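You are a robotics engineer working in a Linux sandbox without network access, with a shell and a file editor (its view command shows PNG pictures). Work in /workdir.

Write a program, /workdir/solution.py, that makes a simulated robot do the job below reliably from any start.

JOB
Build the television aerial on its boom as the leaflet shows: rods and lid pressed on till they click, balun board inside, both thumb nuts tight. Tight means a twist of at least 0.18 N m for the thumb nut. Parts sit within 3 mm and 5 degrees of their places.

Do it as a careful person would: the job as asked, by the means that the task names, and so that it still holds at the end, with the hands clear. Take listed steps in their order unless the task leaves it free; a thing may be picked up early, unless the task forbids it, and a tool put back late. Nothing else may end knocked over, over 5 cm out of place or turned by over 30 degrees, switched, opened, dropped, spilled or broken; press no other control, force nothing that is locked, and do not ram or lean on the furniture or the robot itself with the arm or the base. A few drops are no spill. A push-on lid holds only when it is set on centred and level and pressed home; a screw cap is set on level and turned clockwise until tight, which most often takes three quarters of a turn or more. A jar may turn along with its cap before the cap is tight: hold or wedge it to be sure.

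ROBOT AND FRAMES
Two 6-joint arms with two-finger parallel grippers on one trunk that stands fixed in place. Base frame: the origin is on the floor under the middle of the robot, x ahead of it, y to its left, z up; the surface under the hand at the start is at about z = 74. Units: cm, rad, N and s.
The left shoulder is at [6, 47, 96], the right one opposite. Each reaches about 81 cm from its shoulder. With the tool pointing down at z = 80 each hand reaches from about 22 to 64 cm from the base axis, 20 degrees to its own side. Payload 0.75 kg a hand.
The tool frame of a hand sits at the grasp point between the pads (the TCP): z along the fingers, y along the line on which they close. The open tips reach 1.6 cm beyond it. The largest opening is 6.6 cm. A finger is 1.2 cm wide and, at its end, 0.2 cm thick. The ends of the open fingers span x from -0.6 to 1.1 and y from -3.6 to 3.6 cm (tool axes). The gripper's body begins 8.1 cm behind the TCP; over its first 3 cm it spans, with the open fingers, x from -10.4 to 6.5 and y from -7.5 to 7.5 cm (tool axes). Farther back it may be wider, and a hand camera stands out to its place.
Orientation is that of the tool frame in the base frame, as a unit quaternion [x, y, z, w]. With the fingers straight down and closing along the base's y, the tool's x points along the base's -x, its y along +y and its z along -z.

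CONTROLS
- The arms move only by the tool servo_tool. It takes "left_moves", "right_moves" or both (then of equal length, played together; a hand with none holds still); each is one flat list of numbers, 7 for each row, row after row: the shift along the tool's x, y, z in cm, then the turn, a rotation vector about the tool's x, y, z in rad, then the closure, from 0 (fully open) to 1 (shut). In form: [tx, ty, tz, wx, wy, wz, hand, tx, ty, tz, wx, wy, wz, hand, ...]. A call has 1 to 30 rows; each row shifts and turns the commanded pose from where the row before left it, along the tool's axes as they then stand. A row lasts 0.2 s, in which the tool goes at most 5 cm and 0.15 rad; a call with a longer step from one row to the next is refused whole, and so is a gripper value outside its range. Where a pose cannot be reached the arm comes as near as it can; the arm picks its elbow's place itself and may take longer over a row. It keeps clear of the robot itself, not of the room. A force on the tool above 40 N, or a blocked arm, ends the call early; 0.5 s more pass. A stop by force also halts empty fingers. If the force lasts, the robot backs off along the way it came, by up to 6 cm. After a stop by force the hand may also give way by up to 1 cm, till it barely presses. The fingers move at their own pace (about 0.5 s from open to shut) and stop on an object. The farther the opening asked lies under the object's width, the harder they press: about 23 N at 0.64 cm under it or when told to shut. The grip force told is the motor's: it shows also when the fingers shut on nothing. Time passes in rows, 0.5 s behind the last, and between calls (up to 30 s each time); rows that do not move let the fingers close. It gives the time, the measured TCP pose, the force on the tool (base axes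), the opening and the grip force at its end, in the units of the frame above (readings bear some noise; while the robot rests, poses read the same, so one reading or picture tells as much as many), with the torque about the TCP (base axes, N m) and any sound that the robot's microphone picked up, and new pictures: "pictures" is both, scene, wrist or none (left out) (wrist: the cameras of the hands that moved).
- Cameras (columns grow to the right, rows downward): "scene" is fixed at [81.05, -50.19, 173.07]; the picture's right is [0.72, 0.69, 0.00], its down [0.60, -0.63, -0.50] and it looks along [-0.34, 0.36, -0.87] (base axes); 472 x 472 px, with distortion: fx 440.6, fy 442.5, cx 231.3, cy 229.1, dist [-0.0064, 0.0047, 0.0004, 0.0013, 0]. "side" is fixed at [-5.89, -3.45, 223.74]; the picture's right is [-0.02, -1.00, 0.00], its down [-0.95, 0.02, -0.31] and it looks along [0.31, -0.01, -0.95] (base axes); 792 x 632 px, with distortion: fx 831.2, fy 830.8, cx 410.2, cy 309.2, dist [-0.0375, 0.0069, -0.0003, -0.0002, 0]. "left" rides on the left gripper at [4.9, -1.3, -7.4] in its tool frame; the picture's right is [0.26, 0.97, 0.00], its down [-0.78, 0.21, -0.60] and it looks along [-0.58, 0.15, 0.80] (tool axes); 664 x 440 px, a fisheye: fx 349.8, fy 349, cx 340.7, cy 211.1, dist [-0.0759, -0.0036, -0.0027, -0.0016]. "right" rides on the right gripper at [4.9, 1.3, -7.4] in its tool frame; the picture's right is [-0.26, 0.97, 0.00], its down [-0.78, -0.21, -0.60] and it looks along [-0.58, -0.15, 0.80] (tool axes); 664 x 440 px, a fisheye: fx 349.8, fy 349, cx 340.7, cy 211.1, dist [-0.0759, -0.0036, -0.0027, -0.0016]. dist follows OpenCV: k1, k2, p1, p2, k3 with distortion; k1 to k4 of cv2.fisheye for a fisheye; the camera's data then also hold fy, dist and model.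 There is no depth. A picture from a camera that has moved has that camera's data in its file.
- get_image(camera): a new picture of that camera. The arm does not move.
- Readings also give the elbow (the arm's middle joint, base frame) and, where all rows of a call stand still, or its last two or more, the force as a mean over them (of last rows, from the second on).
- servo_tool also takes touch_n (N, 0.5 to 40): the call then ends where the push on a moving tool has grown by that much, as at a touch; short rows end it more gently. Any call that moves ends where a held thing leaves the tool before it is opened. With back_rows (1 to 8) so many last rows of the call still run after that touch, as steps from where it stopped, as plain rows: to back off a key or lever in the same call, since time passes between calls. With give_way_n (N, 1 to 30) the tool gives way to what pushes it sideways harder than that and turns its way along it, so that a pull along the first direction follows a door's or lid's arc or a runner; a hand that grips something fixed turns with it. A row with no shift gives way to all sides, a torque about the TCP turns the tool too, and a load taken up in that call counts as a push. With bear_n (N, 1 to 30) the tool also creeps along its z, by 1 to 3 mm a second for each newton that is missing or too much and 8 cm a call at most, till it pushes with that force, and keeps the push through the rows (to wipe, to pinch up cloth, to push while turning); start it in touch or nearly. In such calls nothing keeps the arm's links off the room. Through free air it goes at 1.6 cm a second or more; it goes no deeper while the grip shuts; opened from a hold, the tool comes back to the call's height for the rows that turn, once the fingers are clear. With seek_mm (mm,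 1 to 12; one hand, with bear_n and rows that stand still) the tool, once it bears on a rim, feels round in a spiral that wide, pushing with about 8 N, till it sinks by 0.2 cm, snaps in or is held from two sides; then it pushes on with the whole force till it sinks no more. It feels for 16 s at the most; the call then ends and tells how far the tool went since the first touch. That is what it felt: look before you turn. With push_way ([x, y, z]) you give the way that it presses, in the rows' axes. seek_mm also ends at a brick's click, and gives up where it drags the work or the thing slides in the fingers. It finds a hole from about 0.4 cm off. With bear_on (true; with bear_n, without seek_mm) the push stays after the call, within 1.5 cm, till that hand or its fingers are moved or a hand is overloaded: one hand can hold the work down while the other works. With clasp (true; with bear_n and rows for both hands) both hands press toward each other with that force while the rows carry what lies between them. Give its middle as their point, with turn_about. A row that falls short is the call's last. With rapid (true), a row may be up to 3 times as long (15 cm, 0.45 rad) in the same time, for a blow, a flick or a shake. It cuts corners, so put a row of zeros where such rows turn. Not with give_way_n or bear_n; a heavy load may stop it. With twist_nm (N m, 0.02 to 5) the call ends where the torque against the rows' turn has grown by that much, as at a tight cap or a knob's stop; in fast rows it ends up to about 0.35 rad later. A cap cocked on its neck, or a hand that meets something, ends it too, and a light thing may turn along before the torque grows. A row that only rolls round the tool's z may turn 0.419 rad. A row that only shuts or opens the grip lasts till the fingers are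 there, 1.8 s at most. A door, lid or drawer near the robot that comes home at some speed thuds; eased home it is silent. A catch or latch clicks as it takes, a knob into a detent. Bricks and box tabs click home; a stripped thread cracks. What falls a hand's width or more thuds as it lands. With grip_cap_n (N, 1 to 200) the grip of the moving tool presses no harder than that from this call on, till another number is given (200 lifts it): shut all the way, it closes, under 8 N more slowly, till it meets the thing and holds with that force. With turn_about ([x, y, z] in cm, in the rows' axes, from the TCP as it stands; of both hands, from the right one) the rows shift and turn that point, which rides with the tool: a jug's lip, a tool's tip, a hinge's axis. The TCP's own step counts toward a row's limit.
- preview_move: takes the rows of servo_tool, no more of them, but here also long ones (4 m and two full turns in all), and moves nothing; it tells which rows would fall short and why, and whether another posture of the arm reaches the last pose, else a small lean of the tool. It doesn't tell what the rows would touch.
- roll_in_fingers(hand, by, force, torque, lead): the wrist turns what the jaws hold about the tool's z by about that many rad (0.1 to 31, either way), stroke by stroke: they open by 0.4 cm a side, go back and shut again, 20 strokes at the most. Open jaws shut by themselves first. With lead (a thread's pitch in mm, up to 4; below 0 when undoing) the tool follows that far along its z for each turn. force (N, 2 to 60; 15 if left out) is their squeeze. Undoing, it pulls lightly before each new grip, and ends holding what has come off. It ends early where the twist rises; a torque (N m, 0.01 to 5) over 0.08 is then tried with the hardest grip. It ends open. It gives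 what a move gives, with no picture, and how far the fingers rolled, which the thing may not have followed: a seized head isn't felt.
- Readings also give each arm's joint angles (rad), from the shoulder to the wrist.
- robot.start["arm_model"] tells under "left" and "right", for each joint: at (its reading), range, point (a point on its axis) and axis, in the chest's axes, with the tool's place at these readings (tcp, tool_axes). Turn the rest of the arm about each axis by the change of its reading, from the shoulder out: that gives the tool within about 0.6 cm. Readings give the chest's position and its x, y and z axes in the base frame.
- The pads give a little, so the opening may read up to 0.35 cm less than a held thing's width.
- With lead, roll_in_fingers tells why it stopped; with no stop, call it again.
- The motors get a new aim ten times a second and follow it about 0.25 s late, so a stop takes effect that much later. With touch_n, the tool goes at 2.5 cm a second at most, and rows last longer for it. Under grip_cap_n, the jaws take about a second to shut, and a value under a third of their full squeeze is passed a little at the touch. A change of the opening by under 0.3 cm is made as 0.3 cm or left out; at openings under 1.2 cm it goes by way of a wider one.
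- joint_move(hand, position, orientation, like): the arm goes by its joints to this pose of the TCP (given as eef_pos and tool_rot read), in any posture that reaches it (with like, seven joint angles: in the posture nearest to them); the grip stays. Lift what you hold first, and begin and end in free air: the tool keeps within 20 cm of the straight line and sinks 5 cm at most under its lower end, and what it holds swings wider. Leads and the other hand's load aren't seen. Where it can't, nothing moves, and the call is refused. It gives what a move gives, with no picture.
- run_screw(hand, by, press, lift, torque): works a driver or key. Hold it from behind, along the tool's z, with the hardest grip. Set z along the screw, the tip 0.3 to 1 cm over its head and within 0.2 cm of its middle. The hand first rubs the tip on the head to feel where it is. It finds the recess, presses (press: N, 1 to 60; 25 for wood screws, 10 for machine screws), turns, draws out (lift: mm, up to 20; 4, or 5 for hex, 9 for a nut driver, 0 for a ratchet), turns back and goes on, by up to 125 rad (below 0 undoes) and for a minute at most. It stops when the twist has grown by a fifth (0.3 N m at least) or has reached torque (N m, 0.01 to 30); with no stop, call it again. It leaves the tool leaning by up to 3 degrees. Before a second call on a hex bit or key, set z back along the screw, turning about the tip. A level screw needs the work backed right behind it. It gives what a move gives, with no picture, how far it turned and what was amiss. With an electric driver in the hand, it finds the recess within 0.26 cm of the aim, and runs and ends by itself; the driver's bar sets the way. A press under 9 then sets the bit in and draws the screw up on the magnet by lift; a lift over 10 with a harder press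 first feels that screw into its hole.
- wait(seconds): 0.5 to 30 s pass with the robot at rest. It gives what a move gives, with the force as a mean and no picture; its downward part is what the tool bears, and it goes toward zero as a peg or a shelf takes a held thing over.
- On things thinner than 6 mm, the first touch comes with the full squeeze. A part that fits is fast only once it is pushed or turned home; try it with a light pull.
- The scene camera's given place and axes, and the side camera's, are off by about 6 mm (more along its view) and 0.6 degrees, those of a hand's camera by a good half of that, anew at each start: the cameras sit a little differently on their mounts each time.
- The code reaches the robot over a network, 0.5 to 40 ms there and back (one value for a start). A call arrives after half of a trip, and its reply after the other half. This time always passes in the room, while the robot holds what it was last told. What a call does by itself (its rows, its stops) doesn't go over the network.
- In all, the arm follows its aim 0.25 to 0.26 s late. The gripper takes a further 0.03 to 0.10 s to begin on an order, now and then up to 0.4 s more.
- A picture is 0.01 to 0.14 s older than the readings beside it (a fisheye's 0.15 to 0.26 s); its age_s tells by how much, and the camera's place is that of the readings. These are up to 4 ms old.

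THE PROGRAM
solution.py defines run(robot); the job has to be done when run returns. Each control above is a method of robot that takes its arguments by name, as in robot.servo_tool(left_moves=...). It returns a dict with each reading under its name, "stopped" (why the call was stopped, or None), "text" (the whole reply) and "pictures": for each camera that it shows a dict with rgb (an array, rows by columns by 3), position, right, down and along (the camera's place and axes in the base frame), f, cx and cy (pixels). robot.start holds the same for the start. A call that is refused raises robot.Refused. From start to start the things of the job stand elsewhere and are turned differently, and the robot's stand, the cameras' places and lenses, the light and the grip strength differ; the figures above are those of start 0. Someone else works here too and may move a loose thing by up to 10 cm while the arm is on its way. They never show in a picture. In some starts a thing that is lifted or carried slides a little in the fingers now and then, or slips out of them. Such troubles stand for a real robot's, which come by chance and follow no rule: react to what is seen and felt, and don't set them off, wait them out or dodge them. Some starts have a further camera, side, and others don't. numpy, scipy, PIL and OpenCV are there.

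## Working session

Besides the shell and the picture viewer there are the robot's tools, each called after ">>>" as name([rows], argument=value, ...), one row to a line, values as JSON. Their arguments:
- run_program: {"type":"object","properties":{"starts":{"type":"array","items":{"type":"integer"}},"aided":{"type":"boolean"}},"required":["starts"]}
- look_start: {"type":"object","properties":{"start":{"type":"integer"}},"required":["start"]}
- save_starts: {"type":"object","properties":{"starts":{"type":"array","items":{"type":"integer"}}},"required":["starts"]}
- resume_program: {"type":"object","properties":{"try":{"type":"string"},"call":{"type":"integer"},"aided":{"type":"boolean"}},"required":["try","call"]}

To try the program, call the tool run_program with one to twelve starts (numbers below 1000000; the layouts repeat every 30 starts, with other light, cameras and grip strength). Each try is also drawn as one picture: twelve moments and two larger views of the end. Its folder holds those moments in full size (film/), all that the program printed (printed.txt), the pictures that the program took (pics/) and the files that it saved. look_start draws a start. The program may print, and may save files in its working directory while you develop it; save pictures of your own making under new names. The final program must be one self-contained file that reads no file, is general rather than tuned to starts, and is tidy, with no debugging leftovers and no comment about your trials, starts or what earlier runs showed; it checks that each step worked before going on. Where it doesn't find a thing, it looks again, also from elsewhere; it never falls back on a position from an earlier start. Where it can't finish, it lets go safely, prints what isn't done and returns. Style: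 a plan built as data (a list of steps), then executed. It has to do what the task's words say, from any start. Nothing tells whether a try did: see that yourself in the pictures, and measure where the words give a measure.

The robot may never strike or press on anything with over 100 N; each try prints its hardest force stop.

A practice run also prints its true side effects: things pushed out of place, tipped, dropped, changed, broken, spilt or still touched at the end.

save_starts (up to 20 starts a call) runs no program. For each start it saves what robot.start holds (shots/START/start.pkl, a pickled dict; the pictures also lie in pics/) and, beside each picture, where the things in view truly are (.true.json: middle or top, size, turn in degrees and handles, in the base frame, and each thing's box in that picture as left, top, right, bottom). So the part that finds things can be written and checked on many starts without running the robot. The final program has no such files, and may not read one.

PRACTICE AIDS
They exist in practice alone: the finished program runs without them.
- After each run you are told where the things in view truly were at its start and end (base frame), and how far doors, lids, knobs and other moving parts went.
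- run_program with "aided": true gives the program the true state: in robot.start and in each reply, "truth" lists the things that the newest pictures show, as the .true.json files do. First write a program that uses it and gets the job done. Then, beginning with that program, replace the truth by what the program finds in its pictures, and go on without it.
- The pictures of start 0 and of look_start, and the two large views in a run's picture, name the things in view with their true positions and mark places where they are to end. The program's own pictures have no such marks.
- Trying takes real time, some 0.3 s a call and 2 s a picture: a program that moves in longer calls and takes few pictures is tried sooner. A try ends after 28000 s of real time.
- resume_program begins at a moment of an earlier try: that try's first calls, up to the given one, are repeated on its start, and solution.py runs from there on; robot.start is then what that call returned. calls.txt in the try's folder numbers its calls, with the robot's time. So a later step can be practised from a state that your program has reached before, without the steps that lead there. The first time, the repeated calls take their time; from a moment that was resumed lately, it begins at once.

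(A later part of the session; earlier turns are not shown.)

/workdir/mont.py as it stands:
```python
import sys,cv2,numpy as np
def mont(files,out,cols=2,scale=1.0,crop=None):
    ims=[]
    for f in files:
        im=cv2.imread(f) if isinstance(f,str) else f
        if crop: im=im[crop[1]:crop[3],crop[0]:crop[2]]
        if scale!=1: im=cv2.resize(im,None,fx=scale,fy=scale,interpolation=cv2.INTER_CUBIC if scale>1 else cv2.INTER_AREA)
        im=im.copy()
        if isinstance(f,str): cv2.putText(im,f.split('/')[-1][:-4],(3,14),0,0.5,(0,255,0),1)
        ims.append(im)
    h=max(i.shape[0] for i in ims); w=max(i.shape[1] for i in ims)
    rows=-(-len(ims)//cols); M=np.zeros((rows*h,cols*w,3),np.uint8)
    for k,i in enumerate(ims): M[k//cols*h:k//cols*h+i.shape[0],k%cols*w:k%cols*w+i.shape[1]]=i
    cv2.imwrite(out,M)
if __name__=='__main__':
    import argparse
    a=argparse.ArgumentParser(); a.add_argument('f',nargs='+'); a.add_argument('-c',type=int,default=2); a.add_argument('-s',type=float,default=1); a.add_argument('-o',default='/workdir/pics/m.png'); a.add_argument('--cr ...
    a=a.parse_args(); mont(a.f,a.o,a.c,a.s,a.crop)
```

View /workdir/pics/m.png

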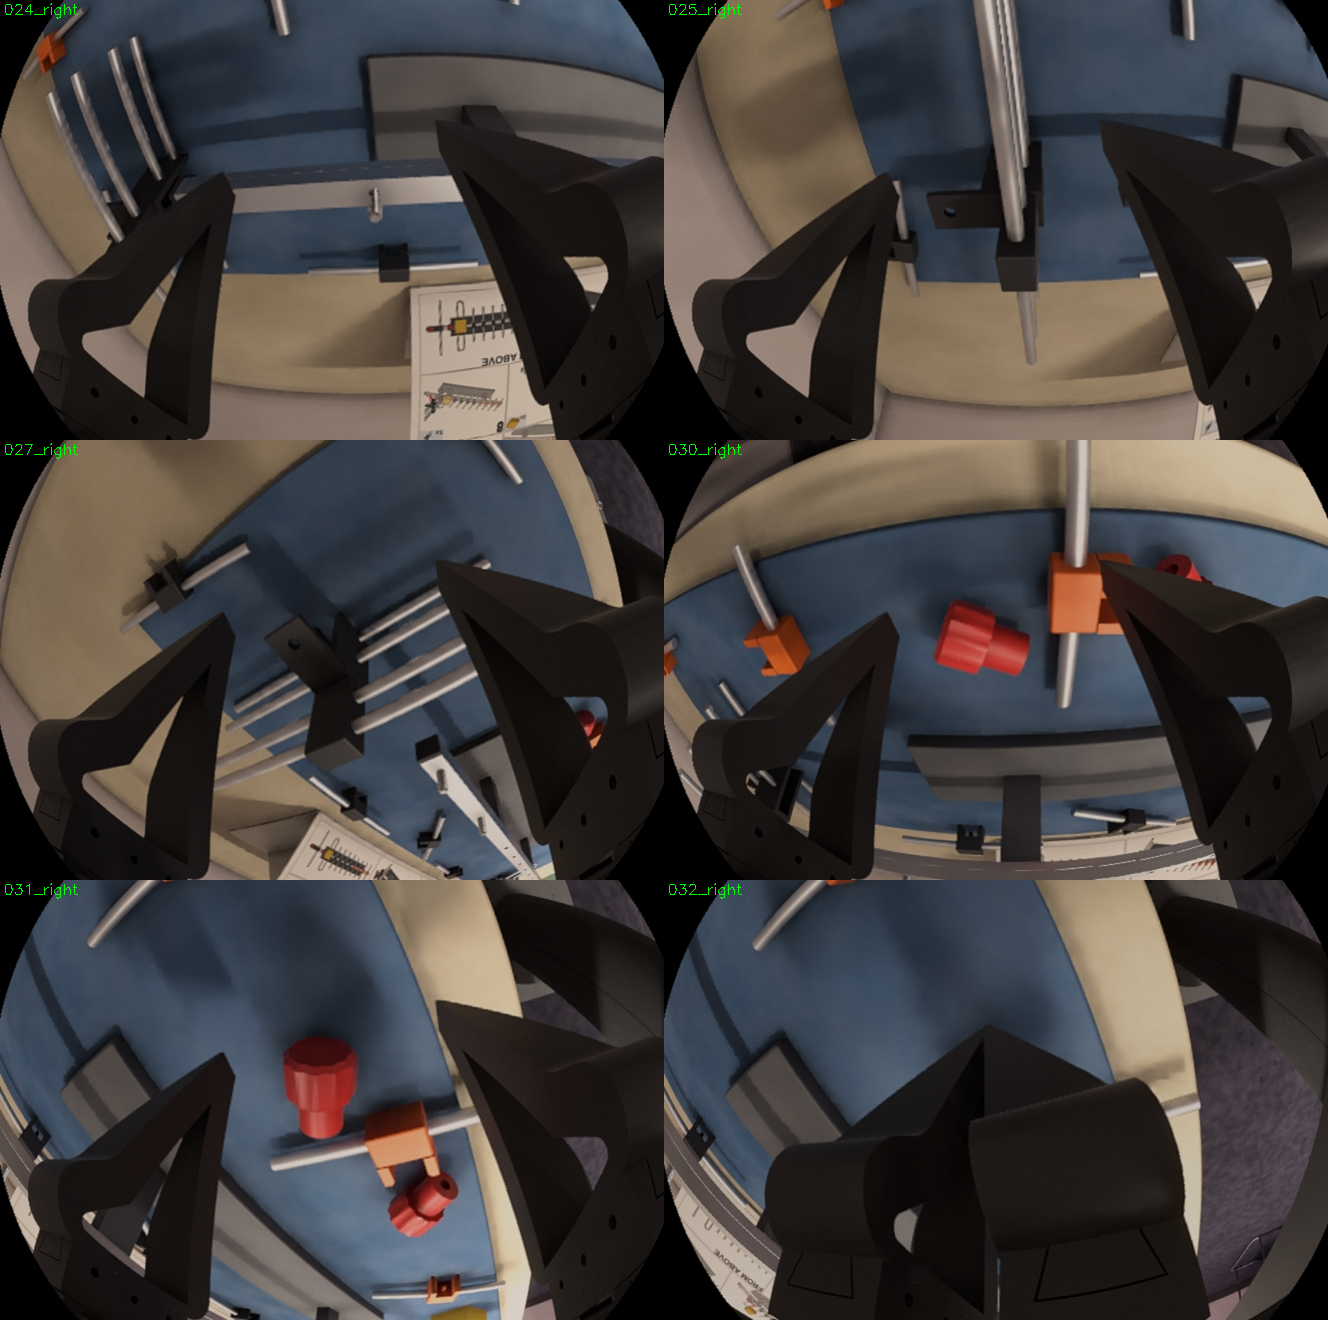

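View /workdir/pics/m2.png

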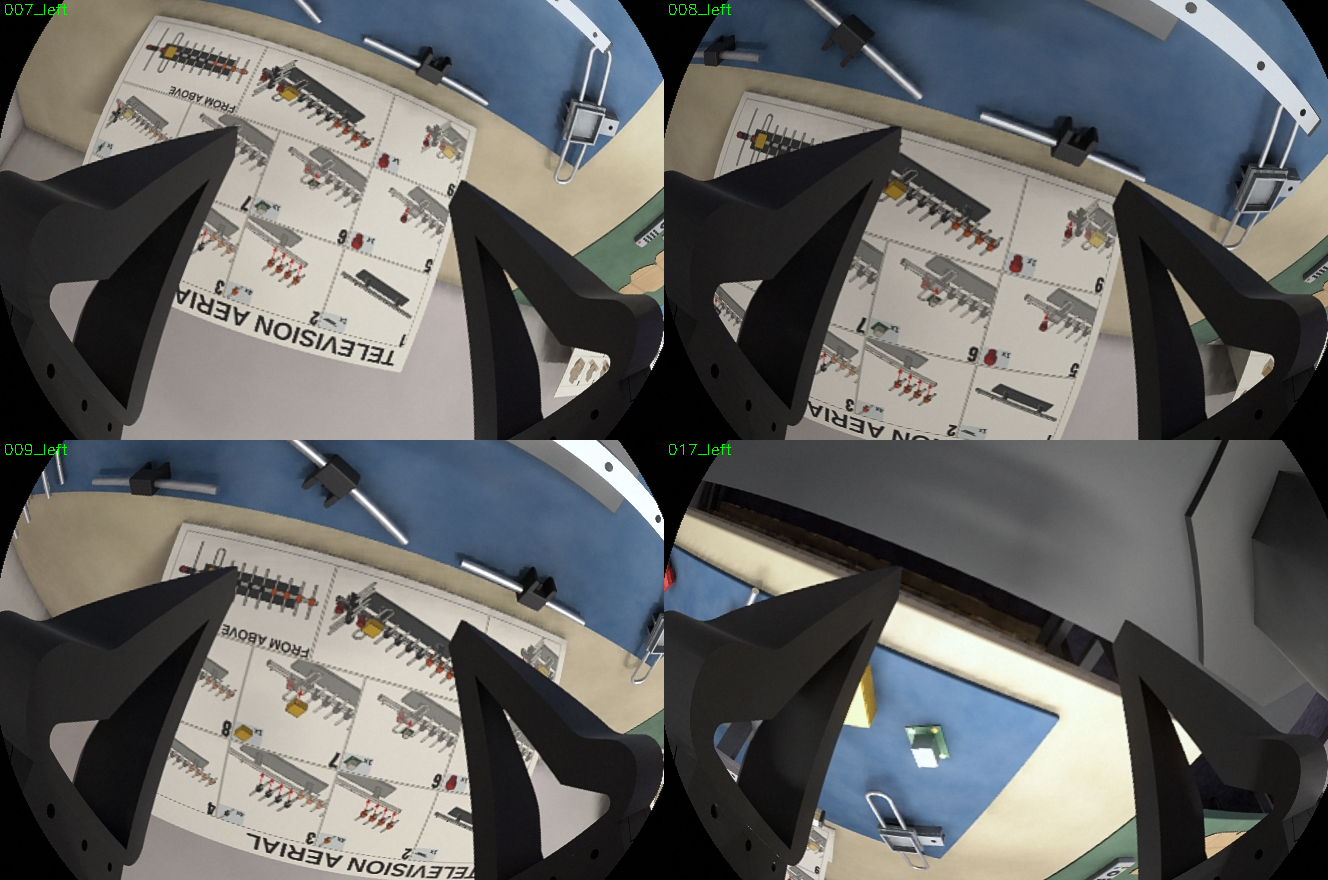

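View /workdir/runs/004_start0/film.png

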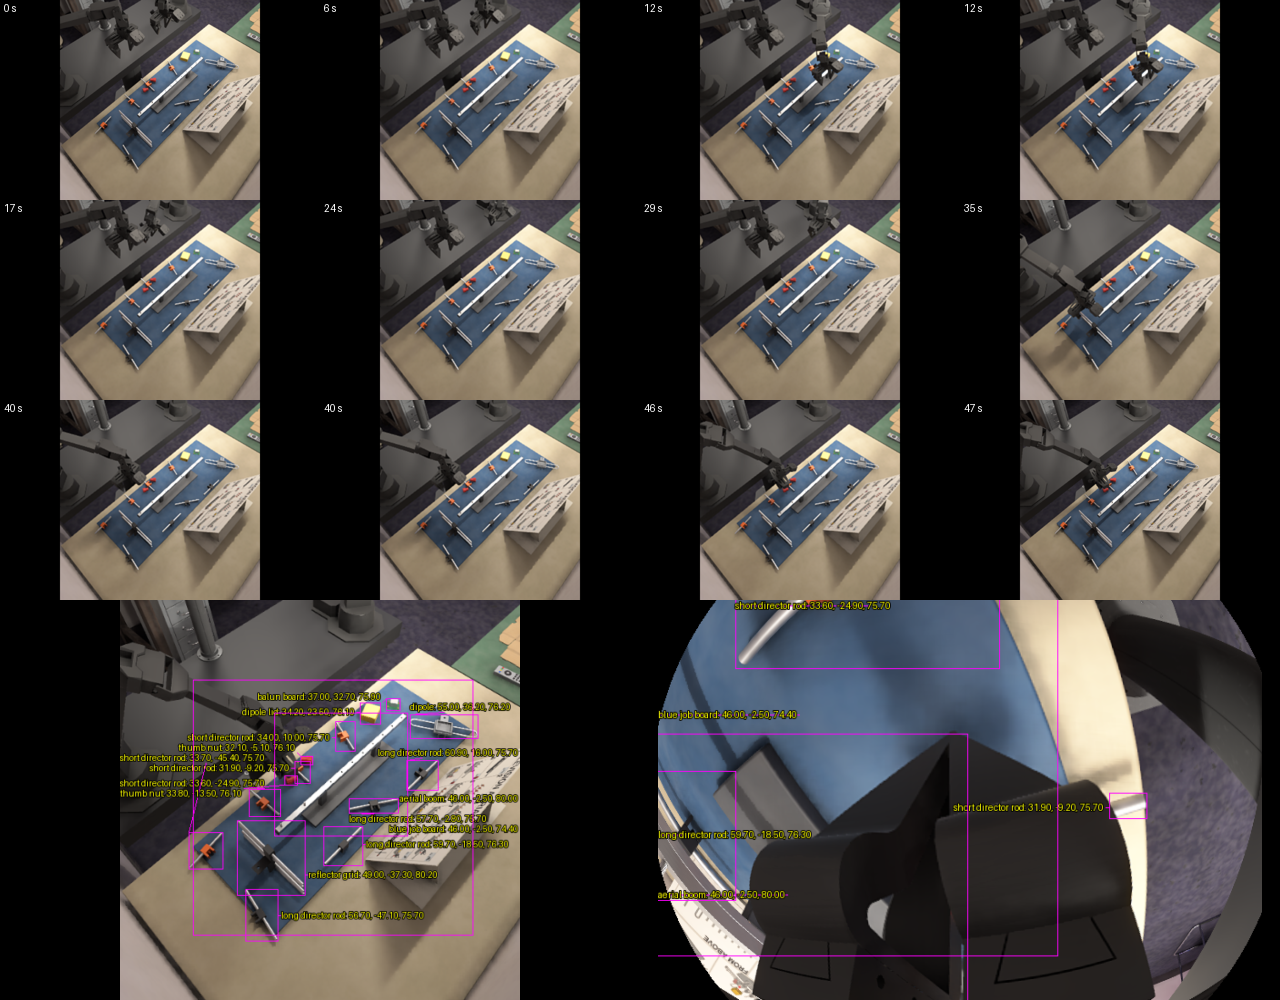

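```bash
cd /workdir; python3 mont.py $(for i in 2 3 4 5 6 7 8 9 10 11 12 13 14 15 16 17 18 19 20 23; do echo shots/$i/pics/000_side.png; done) -c 4 -s 0.45; python3 - <<'E'
import pickle
for i in range(0,30,3):
    s=pickle.load(open(f'shots/{i}/start.pkl','rb'))
    p=s['pictures']['left']; q=s['pictures']['right']
    import numpy as np
    from scipy.spatial.transform import Rotation as Rot
    R=Rot.from_quat(s['left_tool_rot']).as_matrix()
    print(p['rgb'].shape,p['f'],p['cx'],p['cy'],p['dist'],q['f'],q['cx'],(R.T@(p['position']-s['left_eef_pos'])).round(2),(R.T@p['along']).round(3),(R.T@p['right']).round(3),s['left_width'])
E
```

```text
(440, 664, 3) 349.8 340.7 211.1 [-0.0759 -0.0036 -0.0027 -0.0016] 349.8 340.7 [ 4.78 -1.32 -7.43] [-0.576  0.155  0.803] [ 0.256  0.967 -0.002] 6.6
(440, 664, 3) 349.8 340.7 211.1 [-0.0759 -0.0036 -0.0027 -0.0016] 349.8 340.7 [ 4.81 -1.3  -7.42] [-0.578  0.155  0.801] [ 0.256  0.967 -0.002] 6.6
(440, 664, 3) 349.8 340.7 211.1 [-0.0759 -0.0036 -0.0027 -0.0016] 349.8 340.7 [ 4.94 -1.26 -7.45] [-0.575  0.153  0.803] [0.257 0.966 0.   ] 6.6
(440, 664, 3) 349.8 340.7 211.1 [-0.0759 -0.0036 -0.0027 -0.0016] 349.8 340.7 [ 4.83 -1.34 -7.42] [-0.577  0.155  0.802] [ 0.256  0.967 -0.002] 6.6
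(440, 664, 3) 349.8 340.7 211.1 [-0.0759 -0.0036 -0.0027 -0.0016] 349.8 340.7 [ 4.77 -1.3  -7.43] [-0.577  0.154  0.802] [ 0.257  0.966 -0.001] 6.6
(440, 664, 3) 349.8 340.7 211.1 [-0.0759 -0.0036 -0.0027 -0.0016] 349.8 340.7 [ 4.92 -1.25 -7.44] [-0.578  0.153  0.801] [0.257 0.966 0.001] 6.6
(440, 664, 3) 349.8 340.7 211.1 [-0.0759 -0.0036 -0.0027 -0.0016] 349.8 340.7 [ 4.9  -1.29 -7.45] [-0.577  0.152  0.802] [0.256 0.967 0.   ] 6.59
(440, 664, 3) 349.8 340.7 211.1 [-0.0759 -0.0036 -0.0027 -0.0016] 349.8 340.7 [ 4.79 -1.31 -7.44] [-0.576  0.152  0.803] [0.255 0.967 0.001] 6.6
(440, 664, 3) 349.8 340.7 211.1 [-0.0759 -0.0036 -0.0027 -0.0016] 349.8 340.7 [ 4.88 -1.24 -7.43] [-0.576  0.154  0.803] [0.259 0.966 0.   ] 6.6
(440, 664, 3) 349.8 340.7 211.1 [-0.0759 -0.0036 -0.0027 -0.0016] 349.8 340.7 [ 4.88 -1.38 -7.46] [-0.577  0.156  0.802] [ 0.259  0.966 -0.002] 6.6
```

View /workdir/pics/m.png

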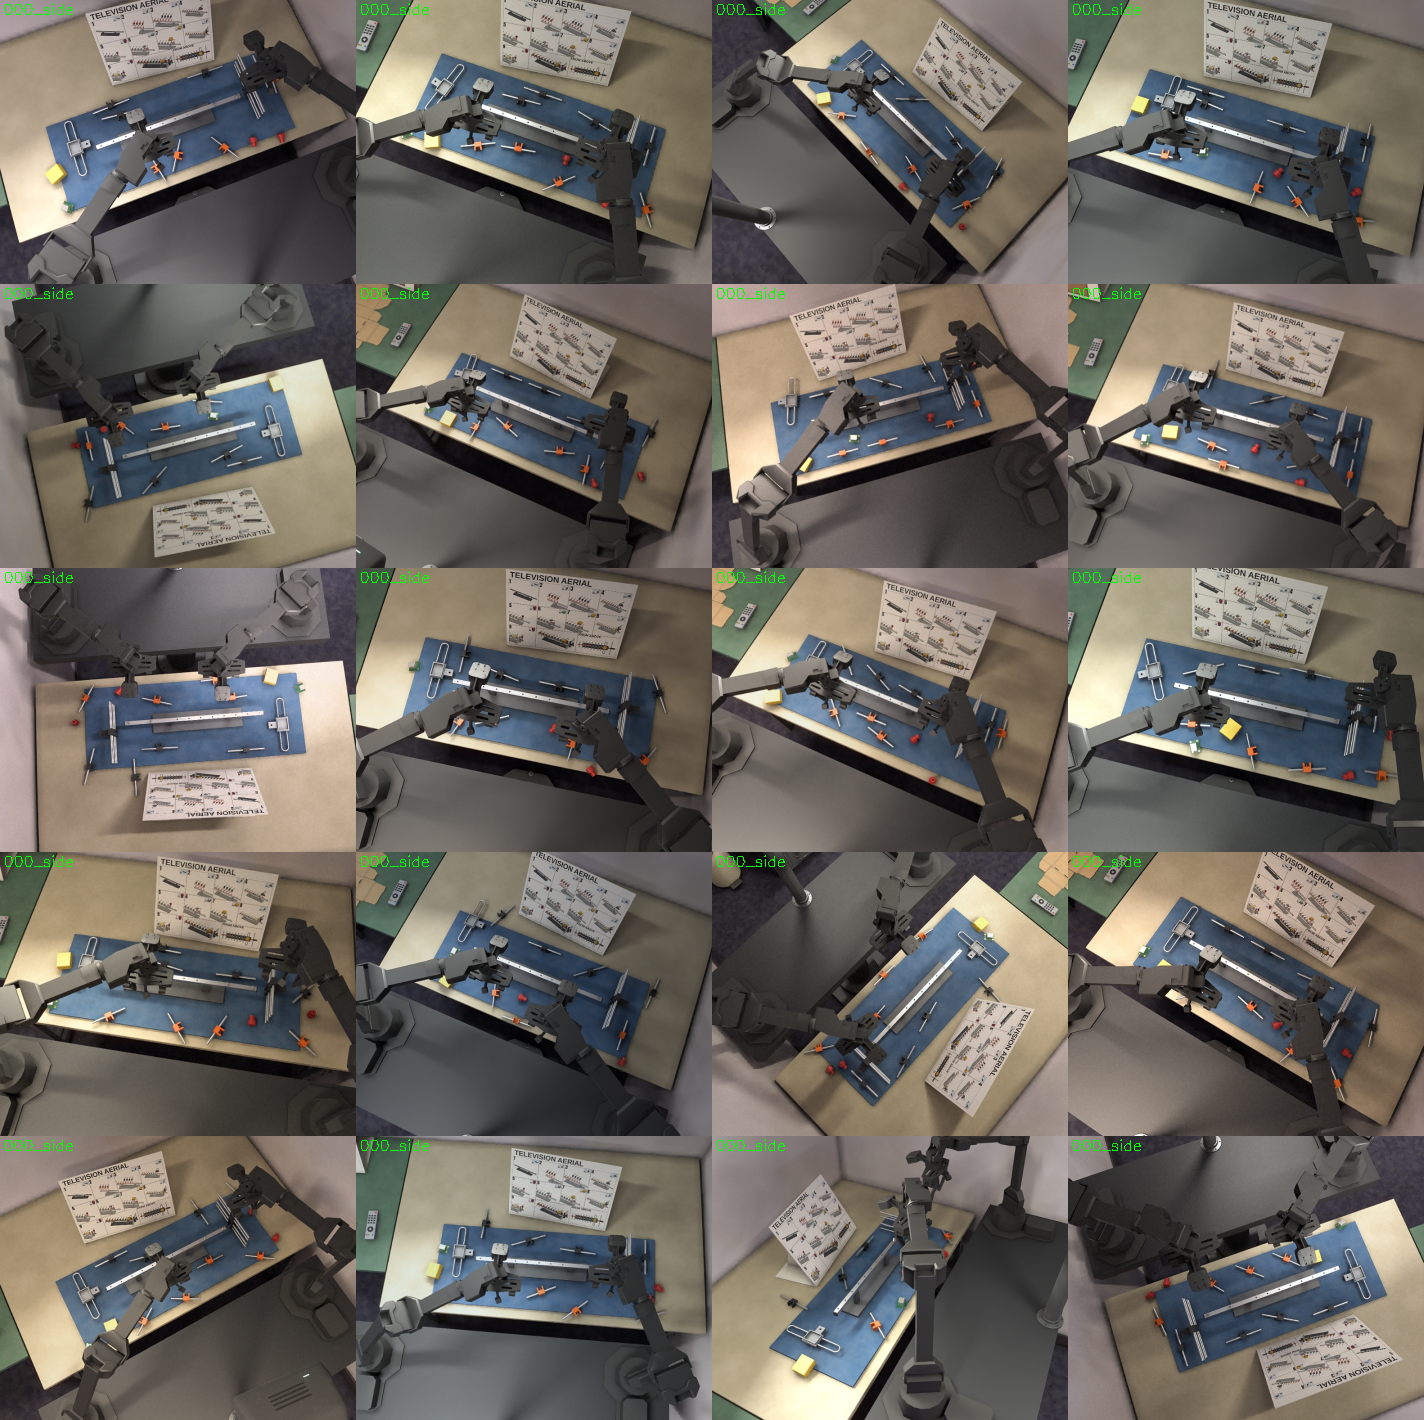

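```bash
cd /workdir
cat > dev/base1.py <<'E'
import numpy as np, cv2, time, pickle
from scipy.spatial.transform import Rotation as Rot
np.set_printoptions(suppress=True,linewidth=200)
def unit(v):
    v=np.asarray(v,float); return v/np.linalg.norm(v)
def rv(w): return Rot.from_rotvec(w).as_matrix()
def logr(R): return Rot.from_matrix(R).as_rotvec()
def Ry(a): return rv([0,a,0])
def Rz(a): return rv([0,0,a])
def Rx(a): return rv([a,0,0])
d=np.radians
DOWN=np.diag([-1.,1,-1])
CAM={'left':np.array([4.85,-1.3,-7.44]),'right':np.array([4.85,1.3,-7.44])}
CAMR={'left':np.array([[0.257,0.966,0],[-0.776,0.206,-0.596],[-0.577,0.154,0.802]]).T,'right':np.array([[-0.257,0.966,0],[-0.776,-0.206,-0.596],[-0.577,-0.154,0.802]]).T}
SH={'left':np.array([6,47,96.]),'right':np.array([6,-47,96.])}
SG={'left':-1,'right':1}
LO=np.array([-3.05,-1.81,0.04,-3.05,-1.83,-3.05]);HI=np.array([3.05,1.22,3.1,3.05,2.19,3.05])
L1=np.hypot(6,30);A1=np.arctan2(6,30);L2=30.;L3=19.97
def fk(h,q):
    s=SG[h]; A=Rz(s*q[0]); e=SH[h]+A@Ry(q[1])@[6,0,30]; F=A@Ry(q[1]+q[2]); w=e+F[:,2]*L2
    R=F@Rz(s*q[3])@Ry(q[4])@Rz(s*q[5]); return w+L3*R[:,2],R
def ik(h,p,R):
    s=SG[h]; w=p-L3*R[:,2]-SH[h]; az=np.arctan2(w[1],w[0]); r=np.hypot(w[0],w[1]); D=np.linalg.norm(w)
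    c=(L1*L1+D*D-L2*L2)/(2*L1*D)
    if abs(c)>1: return None
    up=np.arctan2(r,w[2])-np.arccos(c); fo=np.arctan2(r-L1*np.sin(up),w[2]-L1*np.cos(up))
    M=(Rz(az)@Ry(fo)).T@R
    q=np.array([s*az,up-A1,fo-up+A1,s*np.arctan2(M[1,2],M[0,2]),np.arccos(M[2,2]),s*np.arctan2(M[2,1],-M[2,0])])
    return q if (q>LO).all() and (q<HI).all() else None
def pose(r,h): return np.array(r[h+'_eef_pos']),Rot.from_quat(r[h+'_tool_rot']).as_matrix()
def joints(r,h): return np.delete(r[h+'_joint angles'],2)
def view(h,target,dist,az,tilt,roll=0):
    R=Rz(d(az))@Ry(-d(tilt))@Rx(d(roll))@DOWN
    c=np.array(target,float)-dist*R@unit(CAMR[h][:,2]); return c-R@CAM[h],R
class Bot:
    def __init__(s,robot):
        s.robot=robot; s.r=robot.start; s.log=[]
        s.cmd={h:pose(s.r,h) for h in('left','right')}; s.grip={'left':0,'right':0}; s.rec('start')
    def rec(s,tag,h=None):
        s.log.append(dict(tag=tag,hand=h,cmd=dict(s.cmd),r={k:v for k,v in s.r.items()}))
    def save(s): pickle.dump(s.log,open('log.pkl','wb'))
    def path(s,h,poses,hold=2,tag='',**kw):
        p0,R0=s.cmd[h]; rows=[]
        for p,R in poses:
            rows.append(list(R0.T@(p-p0))+list(logr(R0.T@R))+[s.grip[h]]); p0,R0=p,R
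        rows+=[[0]*6+[s.grip[h]]]*hold
        pic=kw.pop('pictures',None)
        for i in range(0,len(rows),30):
            if i+30>=len(rows) and pic: kw['pictures']=pic
            s.r=s.robot.servo_tool(**{h+'_moves':[float(x) for r in rows[i:i+30] for x in r]},**kw)
            if s.r['stopped']: break
        s.cmd[h]=(p0,R0); pm,Rm=pose(s.r,h)
        print(len(s.log),tag,h,'t',s.r['t'],'cmd',p0.round(2),'err',(pm-p0).round(2),np.degrees(logr(Rm@R0.T)).round(1),'F',s.r[h+'_ft_force'],'w',s.r[h+'_width'],s.r['stopped'],[k+':'+str(v) for k,v in s.r.items() if 'reach' in k or 'sound' in k or 'hear' in k])
        s.rec(tag,h)
        if s.r['stopped']: s.cmd[h]=(pm,Rm)
        return s.r
    def go(s,h,p,R,grip=None,step=4.0,turn=0.14,**kw):
        p0,R0=s.cmd[h]; p=np.array(p,float)
        if grip is not None: s.grip[h]=grip
        w=logr(R0.T@R); n=max(1,int(np.ceil(max(np.linalg.norm(p-p0)/step,np.linalg.norm(w)/turn))))
        return s.path(h,[(p0+(p-p0)*i/n,R0@rv(w*i/n)) for i in range(1,n+1)],**kw)
    def jgo(s,h,p,R,grip=None,z=95,**kw):
        """up to height z, across by joints, down"""
        if grip is not None: s.grip[h]=grip
        p=np.array(p,float); p0,R0=s.cmd[h]; up=lambda p:np.array([p[0],p[1],max(p[2],z)])
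        qs=[ik(h,p0,R0),ik(h,up(p0),R0),ik(h,up(p),R),ik(h,p,R)]
        if qs[3] is None: print('NO IK',h,p,kw); return
        qs=[q for q in qs if q is not None]; poses=[]
        for a,b in zip(qs,qs[1:]):
            n=1
            while True:
                P=[fk(h,a+(b-a)*i/n) for i in range(n+1)]
                if all(np.linalg.norm(x[0]-y[0])<4.5 and np.linalg.norm(logr(x[1].T@y[1]))<0.14 for x,y in zip(P,P[1:])): break
                n+=1
            poses+=P[1:]
        return s.path(h,poses,**kw)
E
cat > /tmp/t.py <<'E'
exec(open('/workdir/dev/base1.py').read())
s=pickle.load(open('/workdir/shots/0/start.pkl','rb'))
for h in SH:
    q=np.delete(s['arm_model'][h]['at'],2); p,R=fk(h,q); print(p,pose(s,h)[0],logr(R.T@pose(s,h)[1]),ik(h,p,R)-q)
E
python3 /tmp/t.py
cat > dev/tour.py <<'E'
V=[]
def add(h,tag,target,dist,L,z=92):
    for az,tilt in L: V.append((h,tag,z)+view(h,target,dist,az,tilt))
add('left','short',[34,10,75.8],13.2,[(-25,0),(-115,0),(65,0),(20,-15),(-70,15)],z=83)
add('left','lid',[34.2,23.5,76.5],14,[(0,0),(-90,0),(60,-20)],z=84)
add('left','balun',[37,32.7,76],13.5,[(0,0),(-90,0),(90,0),(30,-25),(-150,0),(-58,20)],z=84)
add('left','dipole',[55,36.2,76.5],14,[(0,0),(-90,0),(90,0),(30,-25),(-60,10),(-150,0)],z=84)
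add('left','dipoleF',[55,36.2,76.5],21,[(30,-15)],z=84)
add('left','long',[60.9,16,75.8],14,[(-30,15),(-90,10)],z=92)
add('left','boomL',[46,20,83.5],13.5,[(0,0),(-90,0),(0,-25)],z=92)
add('left','boomL2',[46,8,83.5],14,[(-20,5),(-90,15)],z=92)
add('left','boomF',[46,8,80],26,[(-20,0),(-90,10)],z=92)
V.append(('left','park',95,np.array([30,45,100.]),DOWN))
add('right','nut',[33.8,-13.5,76],13.5,[(0,0),(70,0),(-110,0),(150,0),(64,-25)],z=84)
add('right','short2',[33.6,-24.9,75.8],13.5,[(0,0),(90,0),(-90,0)],z=84)
add('right','boomR',[46,-22,83.5],14.5,[(0,0),(90,0),(0,-25),(-60,0)],z=94)
add('right','boomR2',[46,-10,83.5],14.5,[(20,5),(90,15)],z=94)
add('right','refl',[49,-37.3,81],19.5,[(0,0),(90,0),(60,15),(-90,0),(130,0),(30,-20)],z=94)
add('right','upright',[59.7,-18.5,76.5],15,[(60,15),(10,15)],z=96)
add('right','boomF',[46,-15,80],26,[(20,0),(90,10)],z=96)
def run(robot):
    b=Bot(robot); last=None
    for h,tag,z,p,R in V:
        b.jgo(h,p,R,z=z if tag==last else 95,pictures='wrist',tag=tag,hold=3); last=tag
    for g in (0.2,0.4,0.6,0.8,0.9,1.0):
        b.go('right',*b.cmd['right'],grip=g,hold=4,pictures='wrist',tag='grip')
    b.save()
E
cat dev/base1.py dev/tour.py > solution.py; python3 -c "
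exec(open('solution.py').read())
for h,tag,z,p,R in V:
    q=ik(h,p,R); print(h,tag,p.round(1),None if q is None else q.round(2))
"
```

```text
[ 27.942285     7.70213166 105.54462299] [ 27.93   7.74 105.56] [ 0.00168622 -0.00164571  0.00027204] [ 0.  0. -0.  0.  0.  0.]
[ 29.35213989 -19.69202948 110.88132532] [ 29.34 -19.74 110.88] [ 0.00070764 -0.00170499  0.00016444] [-0.  0. -0. -0.  0. -0.]
left short [31.2 10.5 78.9] [ 0.97  0.57  1.69 -0.    0.88  0.53]
left short [34.5 12.8 78.9] [ 0.88  0.57  1.68 -0.    0.88 -1.13]
left short [33.5  7.2 78.9] [ 0.97  0.68  1.48 -0.    0.98  2.1 ]
left short [32.5  8.7 79.6] [0.86 0.67 1.5  0.28 1.08 1.07]
left short [32.1 13.  78.1] [ 0.87  0.46  1.98  0.2   0.46 -0.51]
left lid [31.  22.6 80.3] [ 0.77  0.31  2.1  -0.    0.73  0.77]
left lid [33.3 26.7 80.3] [ 0.64  0.29  2.14 -0.    0.71 -0.93]
left lid [34.1 21.6 81.2] [0.55 0.37 2.01 0.49 0.81 1.25]
left balun [34.1 31.9 79.4] [ 0.49  0.27  2.23 -0.    0.65  0.49]
left balun [36.2 35.6 79.4] [ 0.36  0.28  2.21 -0.    0.65 -1.21]
left balun [37.8 29.8 79.4] [ 0.5   0.37  2.05 -0.    0.72  2.07]
left balun [36.3 31.4 80.3] [0.29 0.46 1.92 0.35 1.09 0.6 ]
left balun [39.2 34.8 79.4] [ 0.35  0.35  2.09 -0.    0.71 -2.27]
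left balun [34.3 35.6 78.2] [ 0.22  0.22  2.48  0.91  0.31 -1.64]
left dipole [51.8 35.3 80.3] [ 0.25  0.62  1.54 -0.    0.98  0.25]
left dipole [54.1 39.4 80.3] [ 0.16  0.66  1.46 -0.    1.02 -1.41]
left dipole [55.9 33.  80.3] [ 0.27  0.76  1.28 -0.    1.11  1.85]
left dipole [54.3 34.8 81.3] [0.14 0.94 0.96 0.26 1.6  0.63]
left dipole [52.3 39.1 79.7] [ 0.11  0.57  1.67  0.19  0.81 -1.07]
left dipole [57.4 38.6 80.3] [ 0.16  0.77  1.26 -0.    1.12 -2.46]
left dipoleF [52.  32.2 87.5] [0.24 0.67 1.21 0.18 1.46 0.72]
left long [56.9 17.3 78.6] [ 0.53  0.87  1.15 -0.    0.86  0.01]
left long [60.  19.8 79. ] [ 0.41  1.11  0.65  0.16  1.32 -1.19]
left boomL [43.1 19.2 86.9] [ 0.64  0.48  1.53 -0.    1.13  0.64]
left boomL [45.2 22.9 86.9] [ 0.55  0.47  1.55 -0.    1.12 -1.02]
left boomL [44.8 19.2 87.8] [0.53 0.79 1.01 0.22 1.72 0.52]
left boomL2 [42.4  8.4 87. ] [ 0.83  0.65  1.23 -0.04  1.18  0.5 ]
left boomL2 [45.1 12.1 86.3] [ 0.65  0.59  1.39  0.25  1.01 -1.04]
left boomF [35.5  8.9 93.4] [ 0.91  0.47  1.32 -0.    1.35  0.56]
left boomF [43.3 20.3 91.4] [ 0.56  0.35  1.59  0.17  1.11 -1.08]
left park [ 30.  45. 100.] [ 0.08 -0.37  2.15 -0.    1.36  0.08]
right nut [ 30.9 -12.7  79.4] [0.94 0.51 1.79 0.   0.85 0.94]
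right nut [ 32.1 -16.   79.4] [ 0.87  0.47  1.87  0.    0.81 -0.35]
right nut [ 35.5 -11.   79.4] [0.88 0.62 1.58 0.   0.94 2.8 ]
right nut [ 36.  -15.6  79.4] [ 0.81  0.54  1.74  0.    0.87 -1.81]
right nut [ 32.6 -14.3  80.3] [ 0.93  0.75  1.37 -0.08  1.46 -0.16]
right short2 [ 30.7 -24.1  79.2] [0.75 0.32 2.16 0.   0.67 0.75]
right short2 [ 32.8 -27.8  79.2] [ 0.62  0.3   2.18  0.    0.66 -0.95]
right short2 [ 34.4 -22.   79.2] [0.72 0.41 1.98 0.   0.75 2.29]
right boomR [ 42.5 -21.1  87.7] [0.62 0.42 1.6  0.   1.11 0.62]
right boomR [ 45.1 -25.5  87.7] [ 0.5   0.42  1.61  0.    1.11 -1.07]
right boomR [ 44.6 -21.1  88.8] [0.5  0.74 1.08 0.21 1.71 0.49]
right boomR [ 45.  -18.5  87.7] [0.63 0.54 1.41 0.   1.19 1.68]
right boomR2 [ 42.  -10.4  87.4] [ 0.81  0.59  1.34 -0.04  1.14  0.47]
right boomR2 [ 45.1 -14.5  86.6] [ 0.61  0.54  1.47  0.26  0.99 -1.09]
right refl [ 42.6 -35.6  89.2] [0.3  0.22 1.87 0.   1.05 0.3 ]
right refl [ 47.3 -43.7  89.2] [ 0.08  0.3   1.74  0.    1.1  -1.49]
right refl [ 43.4 -43.6  87.3] [-0.03  0.16  2.05  0.32  0.82 -1.28]
right refl [ 50.7 -30.9  89.2] [0.35 0.49 1.44 0.   1.21 1.92]
right refl [ 51.8 -43.3  89.2] [ 0.08  0.44  1.52  0.    1.18 -2.19]
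right refl [ 45.4 -37.4  90.9] [ 0.28  0.47  1.45 -0.08  1.56 -0.23]
right upright [ 56.4 -22.2  79.9] [ 0.4   0.78  1.27  0.2   0.89 -0.76]
right upright [ 54.7 -18.3  79.9] [ 0.57  0.77  1.29 -0.13  0.84  0.47]
right boomF [ 35.5 -15.9  93.4] [0.81 0.29 1.6  0.   1.25 0.46]
right boomF [ 43.3 -27.3  91.4] [ 0.41  0.25  1.74  0.18  1.08 -1.24]
```

>>> run_program(starts=[0], aided=true)

```text
start 0: the program ran to its end; ended at 258 s after 64 calls; force stops 0; side effects: none; picture: runs/005_start0/film.png
truly, at the start (base frame, cm): dipole middle [55.0, 36.2, 76.2], turned 119.0 degrees; balun board middle [37.0, 32.7, 75.9], turned 122.0 degrees; reflector grid middle [49.0, -37.3, 80.2], turned -90.0 degrees; short director rod middle [34.0, 10.0, 75.7], turned 65.0 degrees; short director rod middle [31.9, -9.2, 75.7], turned -96.0 degrees; short director rod middle [33.6, -24.9, 75.7], turned 88.0 degrees; short director rod middle [33.7, -45.4, 75.7], turned -176.0 degrees; long director rod middle [60.9, 16.0, 75.7], turned -5.0 degrees; long director rod middle [57.7, -2.8, 75.7], turned 143.0 degrees; long director rod middle [59.7, -18.5, 76.3], turned 0.0 degrees; long director rod middle [56.7, -47.1, 75.7], turned 77.0 degrees; dipole lid middle [34.2, 23.5, 76.1], turned 21.0 degrees; thumb nut middle [32.1, -5.1, 76.1], turned -141.0 degrees; thumb nut middle [33.8, -13.5, 76.1], turned 64.0 degrees; aerial boom middle [46.0, -2.5, 80.0], turned -90.0 degrees; blue job board middle [46.0, -2.5, 74.4], turned -90.0 degrees
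truly, at the end (base frame, cm): dipole middle [55.0, 36.2, 76.2], turned 119.0 degrees; balun board middle [37.0, 32.7, 75.9], turned 122.0 degrees; reflector grid middle [49.0, -37.3, 80.2], turned -90.0 degrees; short director rod middle [34.0, 10.0, 75.7], turned 65.0 degrees; short director rod middle [31.9, -9.2, 75.7], turned -96.0 degrees; short director rod middle [33.6, -24.9, 75.7], turned 88.0 degrees; short director rod middle [33.7, -45.4, 75.7], turned -176.0 degrees; long director rod middle [60.9, 16.0, 75.7], turned -5.0 degrees; long director rod middle [57.7, -2.8, 75.7], turned 143.0 degrees; long director rod middle [59.7, -18.5, 76.3], turned 0.0 degrees; long director rod middle [56.7, -47.1, 75.7], turned 77.0 degrees; dipole lid middle [34.2, 23.5, 76.1], turned 21.0 degrees; thumb nut middle [32.1, -5.1, 76.1], turned -141.0 degrees; thumb nut middle [33.8, -13.5, 76.1], turned 64.0 degrees; aerial boom middle [46.0, -2.5, 80.0], turned -90.0 degrees; blue job board middle [46.0, -2.5, 74.4], turned -90.0 degrees
.52  87.69] err [0.13 0.36 0.45] [ 0.8 -0.2 -0.3] F [0.4, 1.3, 2.2] w 6.6 None []
42 boomR right t 191.7 cmd [ 44.58 -21.07  88.78] err [0.25 0.4  0.45] [ 0.6 -0.2 -0.1] F [0.3, 1.2, 2.1] w 6.6 None []
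43 boomR right t 195.4 cmd [ 45.05 -18.49  87.69] err [0.02 0.09 0.43] [ 0.4  0.  -0.1] F [0.5, 1.1, 1.7] w 6.6 None []
44 boomR2 right t 199.4 cmd [ 42.05 -10.45  87.37] err [0.25 0.22 0.38] [ 0.5  0.1 -0.4] F [-0.1, 0.0, 1.6] w 6.6 None []
45 boomR2 right t 203.4 cmd [ 45.07 -14.48  86.64] err [-0.22  0.33  0.69] [ 0.4 -0.1  0.2] F [-0.6, 1.1, 1.8] w 6.6 None []
46 refl right t 207.7 cmd [ 42.6 -35.6  89.2] err [0.01 0.44 0.46] [ 0.9 -0.2  0.3] F [0.0, 0.7, 1.3] w 6.6 None []
47 refl right t 212.1 cmd [ 47.3 -43.7  89.2] err [0.03 0.46 0.33] [ 0.8 -0.2 -0.2] F [0.8, 0.5, 2.1] w 6.6 None []
48 refl right t 215.0 cmd [ 43.37 -43.64  87.26] err [-0.09  0.45  0.17] [ 0.8 -0.4 -0.3] F [1.3, -0.4, 2.8] w 6.6 None []
49 refl right t 221.0 cmd [ 50.7 -30.9  89.2] err [0.13 0.08 0.44] [ 0.9 -0.2 -0.1] F [0.1, -0.2, 1.5] w 6.6 None []
50 refl right t 229.1 cmd [ 51.81 -43.3   89.2 ] err [0.03 0.39 0.09] [ 0.9 -0.  -0.2] F [1.0, 0.0, 1.5] w 6.6 None []
51 refl right t 233.4 cmd [ 45.37 -37.43  90.9 ] err [0.12 0.2  0.31] [ 0.9 -0.4 -0.1] F [0.6, 0.4, 1.2] w 6.6 None []
52 upright right t 236.8 cmd [ 56.39 -22.21  79.95] err [0.1  0.35 0.36] [ 0.4  0.2 -0.1] F [0.6, 0.0, 1.5] w 6.6 None []
53 upright right t 240.9 cmd [ 54.73 -18.35  79.95] err [0.11 0.25 0.69] [ 0.6 -0.1 -0.1] F [1.1, -0.6, 1.3] w 6.6 None []
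54 boomF right t 244.1 cmd [ 35.53 -15.93  93.41] err [ 0.22  0.17 -0.19] [ 0.1  0.2 -0.1] F [2.9, 2.3, 0.3] w 6.6 None []
55 boomF right t 247.6 cmd [ 43.3  -27.33  91.45] err [-0.03  0.31  0.45] [ 0.6 -0.2 -0. ] F [1.0, 0.3, 1.6] w 6.6 None []
56 grip right t 249.4 cmd [ 43.3  -27.33  91.45] err [-0.12  0.28  0.41] [ 0.5 -0.1 -0. ] F [-0.5, -0.1, 0.8] w 5.29 None []
57 grip right t 251.1 cmd [ 43.3  -27.33  91.45] err [-0.08  0.27  0.25] [0.4 0.  0. ] F [0.9, 1.3, 1.0] w 4.0 None []
58 grip right t 252.9 cmd [ 43.3  -27.33  91.45] err [-0.12  0.32  0.24] [0.6 0.1 0. ] F [0.2, 1.4, 1.0] w 2.59 None []
59 grip right t 254.6 cmd [ 43.3  -27.33  91.45] err [-0.09  0.29  0.22] [ 0.5 -0.   0.1] F [0.4, 0.3, 1.2] w 1.3 None []
60 grip right t 256.4 cmd [ 43.3  -27.33  91.45] err [-0.08  0.25  0.18] [ 0.4 -0.2  0.1] F [1.6, 1.0, 0.6] w 0.6 None []
61 grip right t 257.9 cmd [ 43.3  -27.33  91.45] err [-0.12  0.31  0.19] [ 0.6 -0.   0.2] F [0.8, 1.2, 1.0] w 0.0 None []
```

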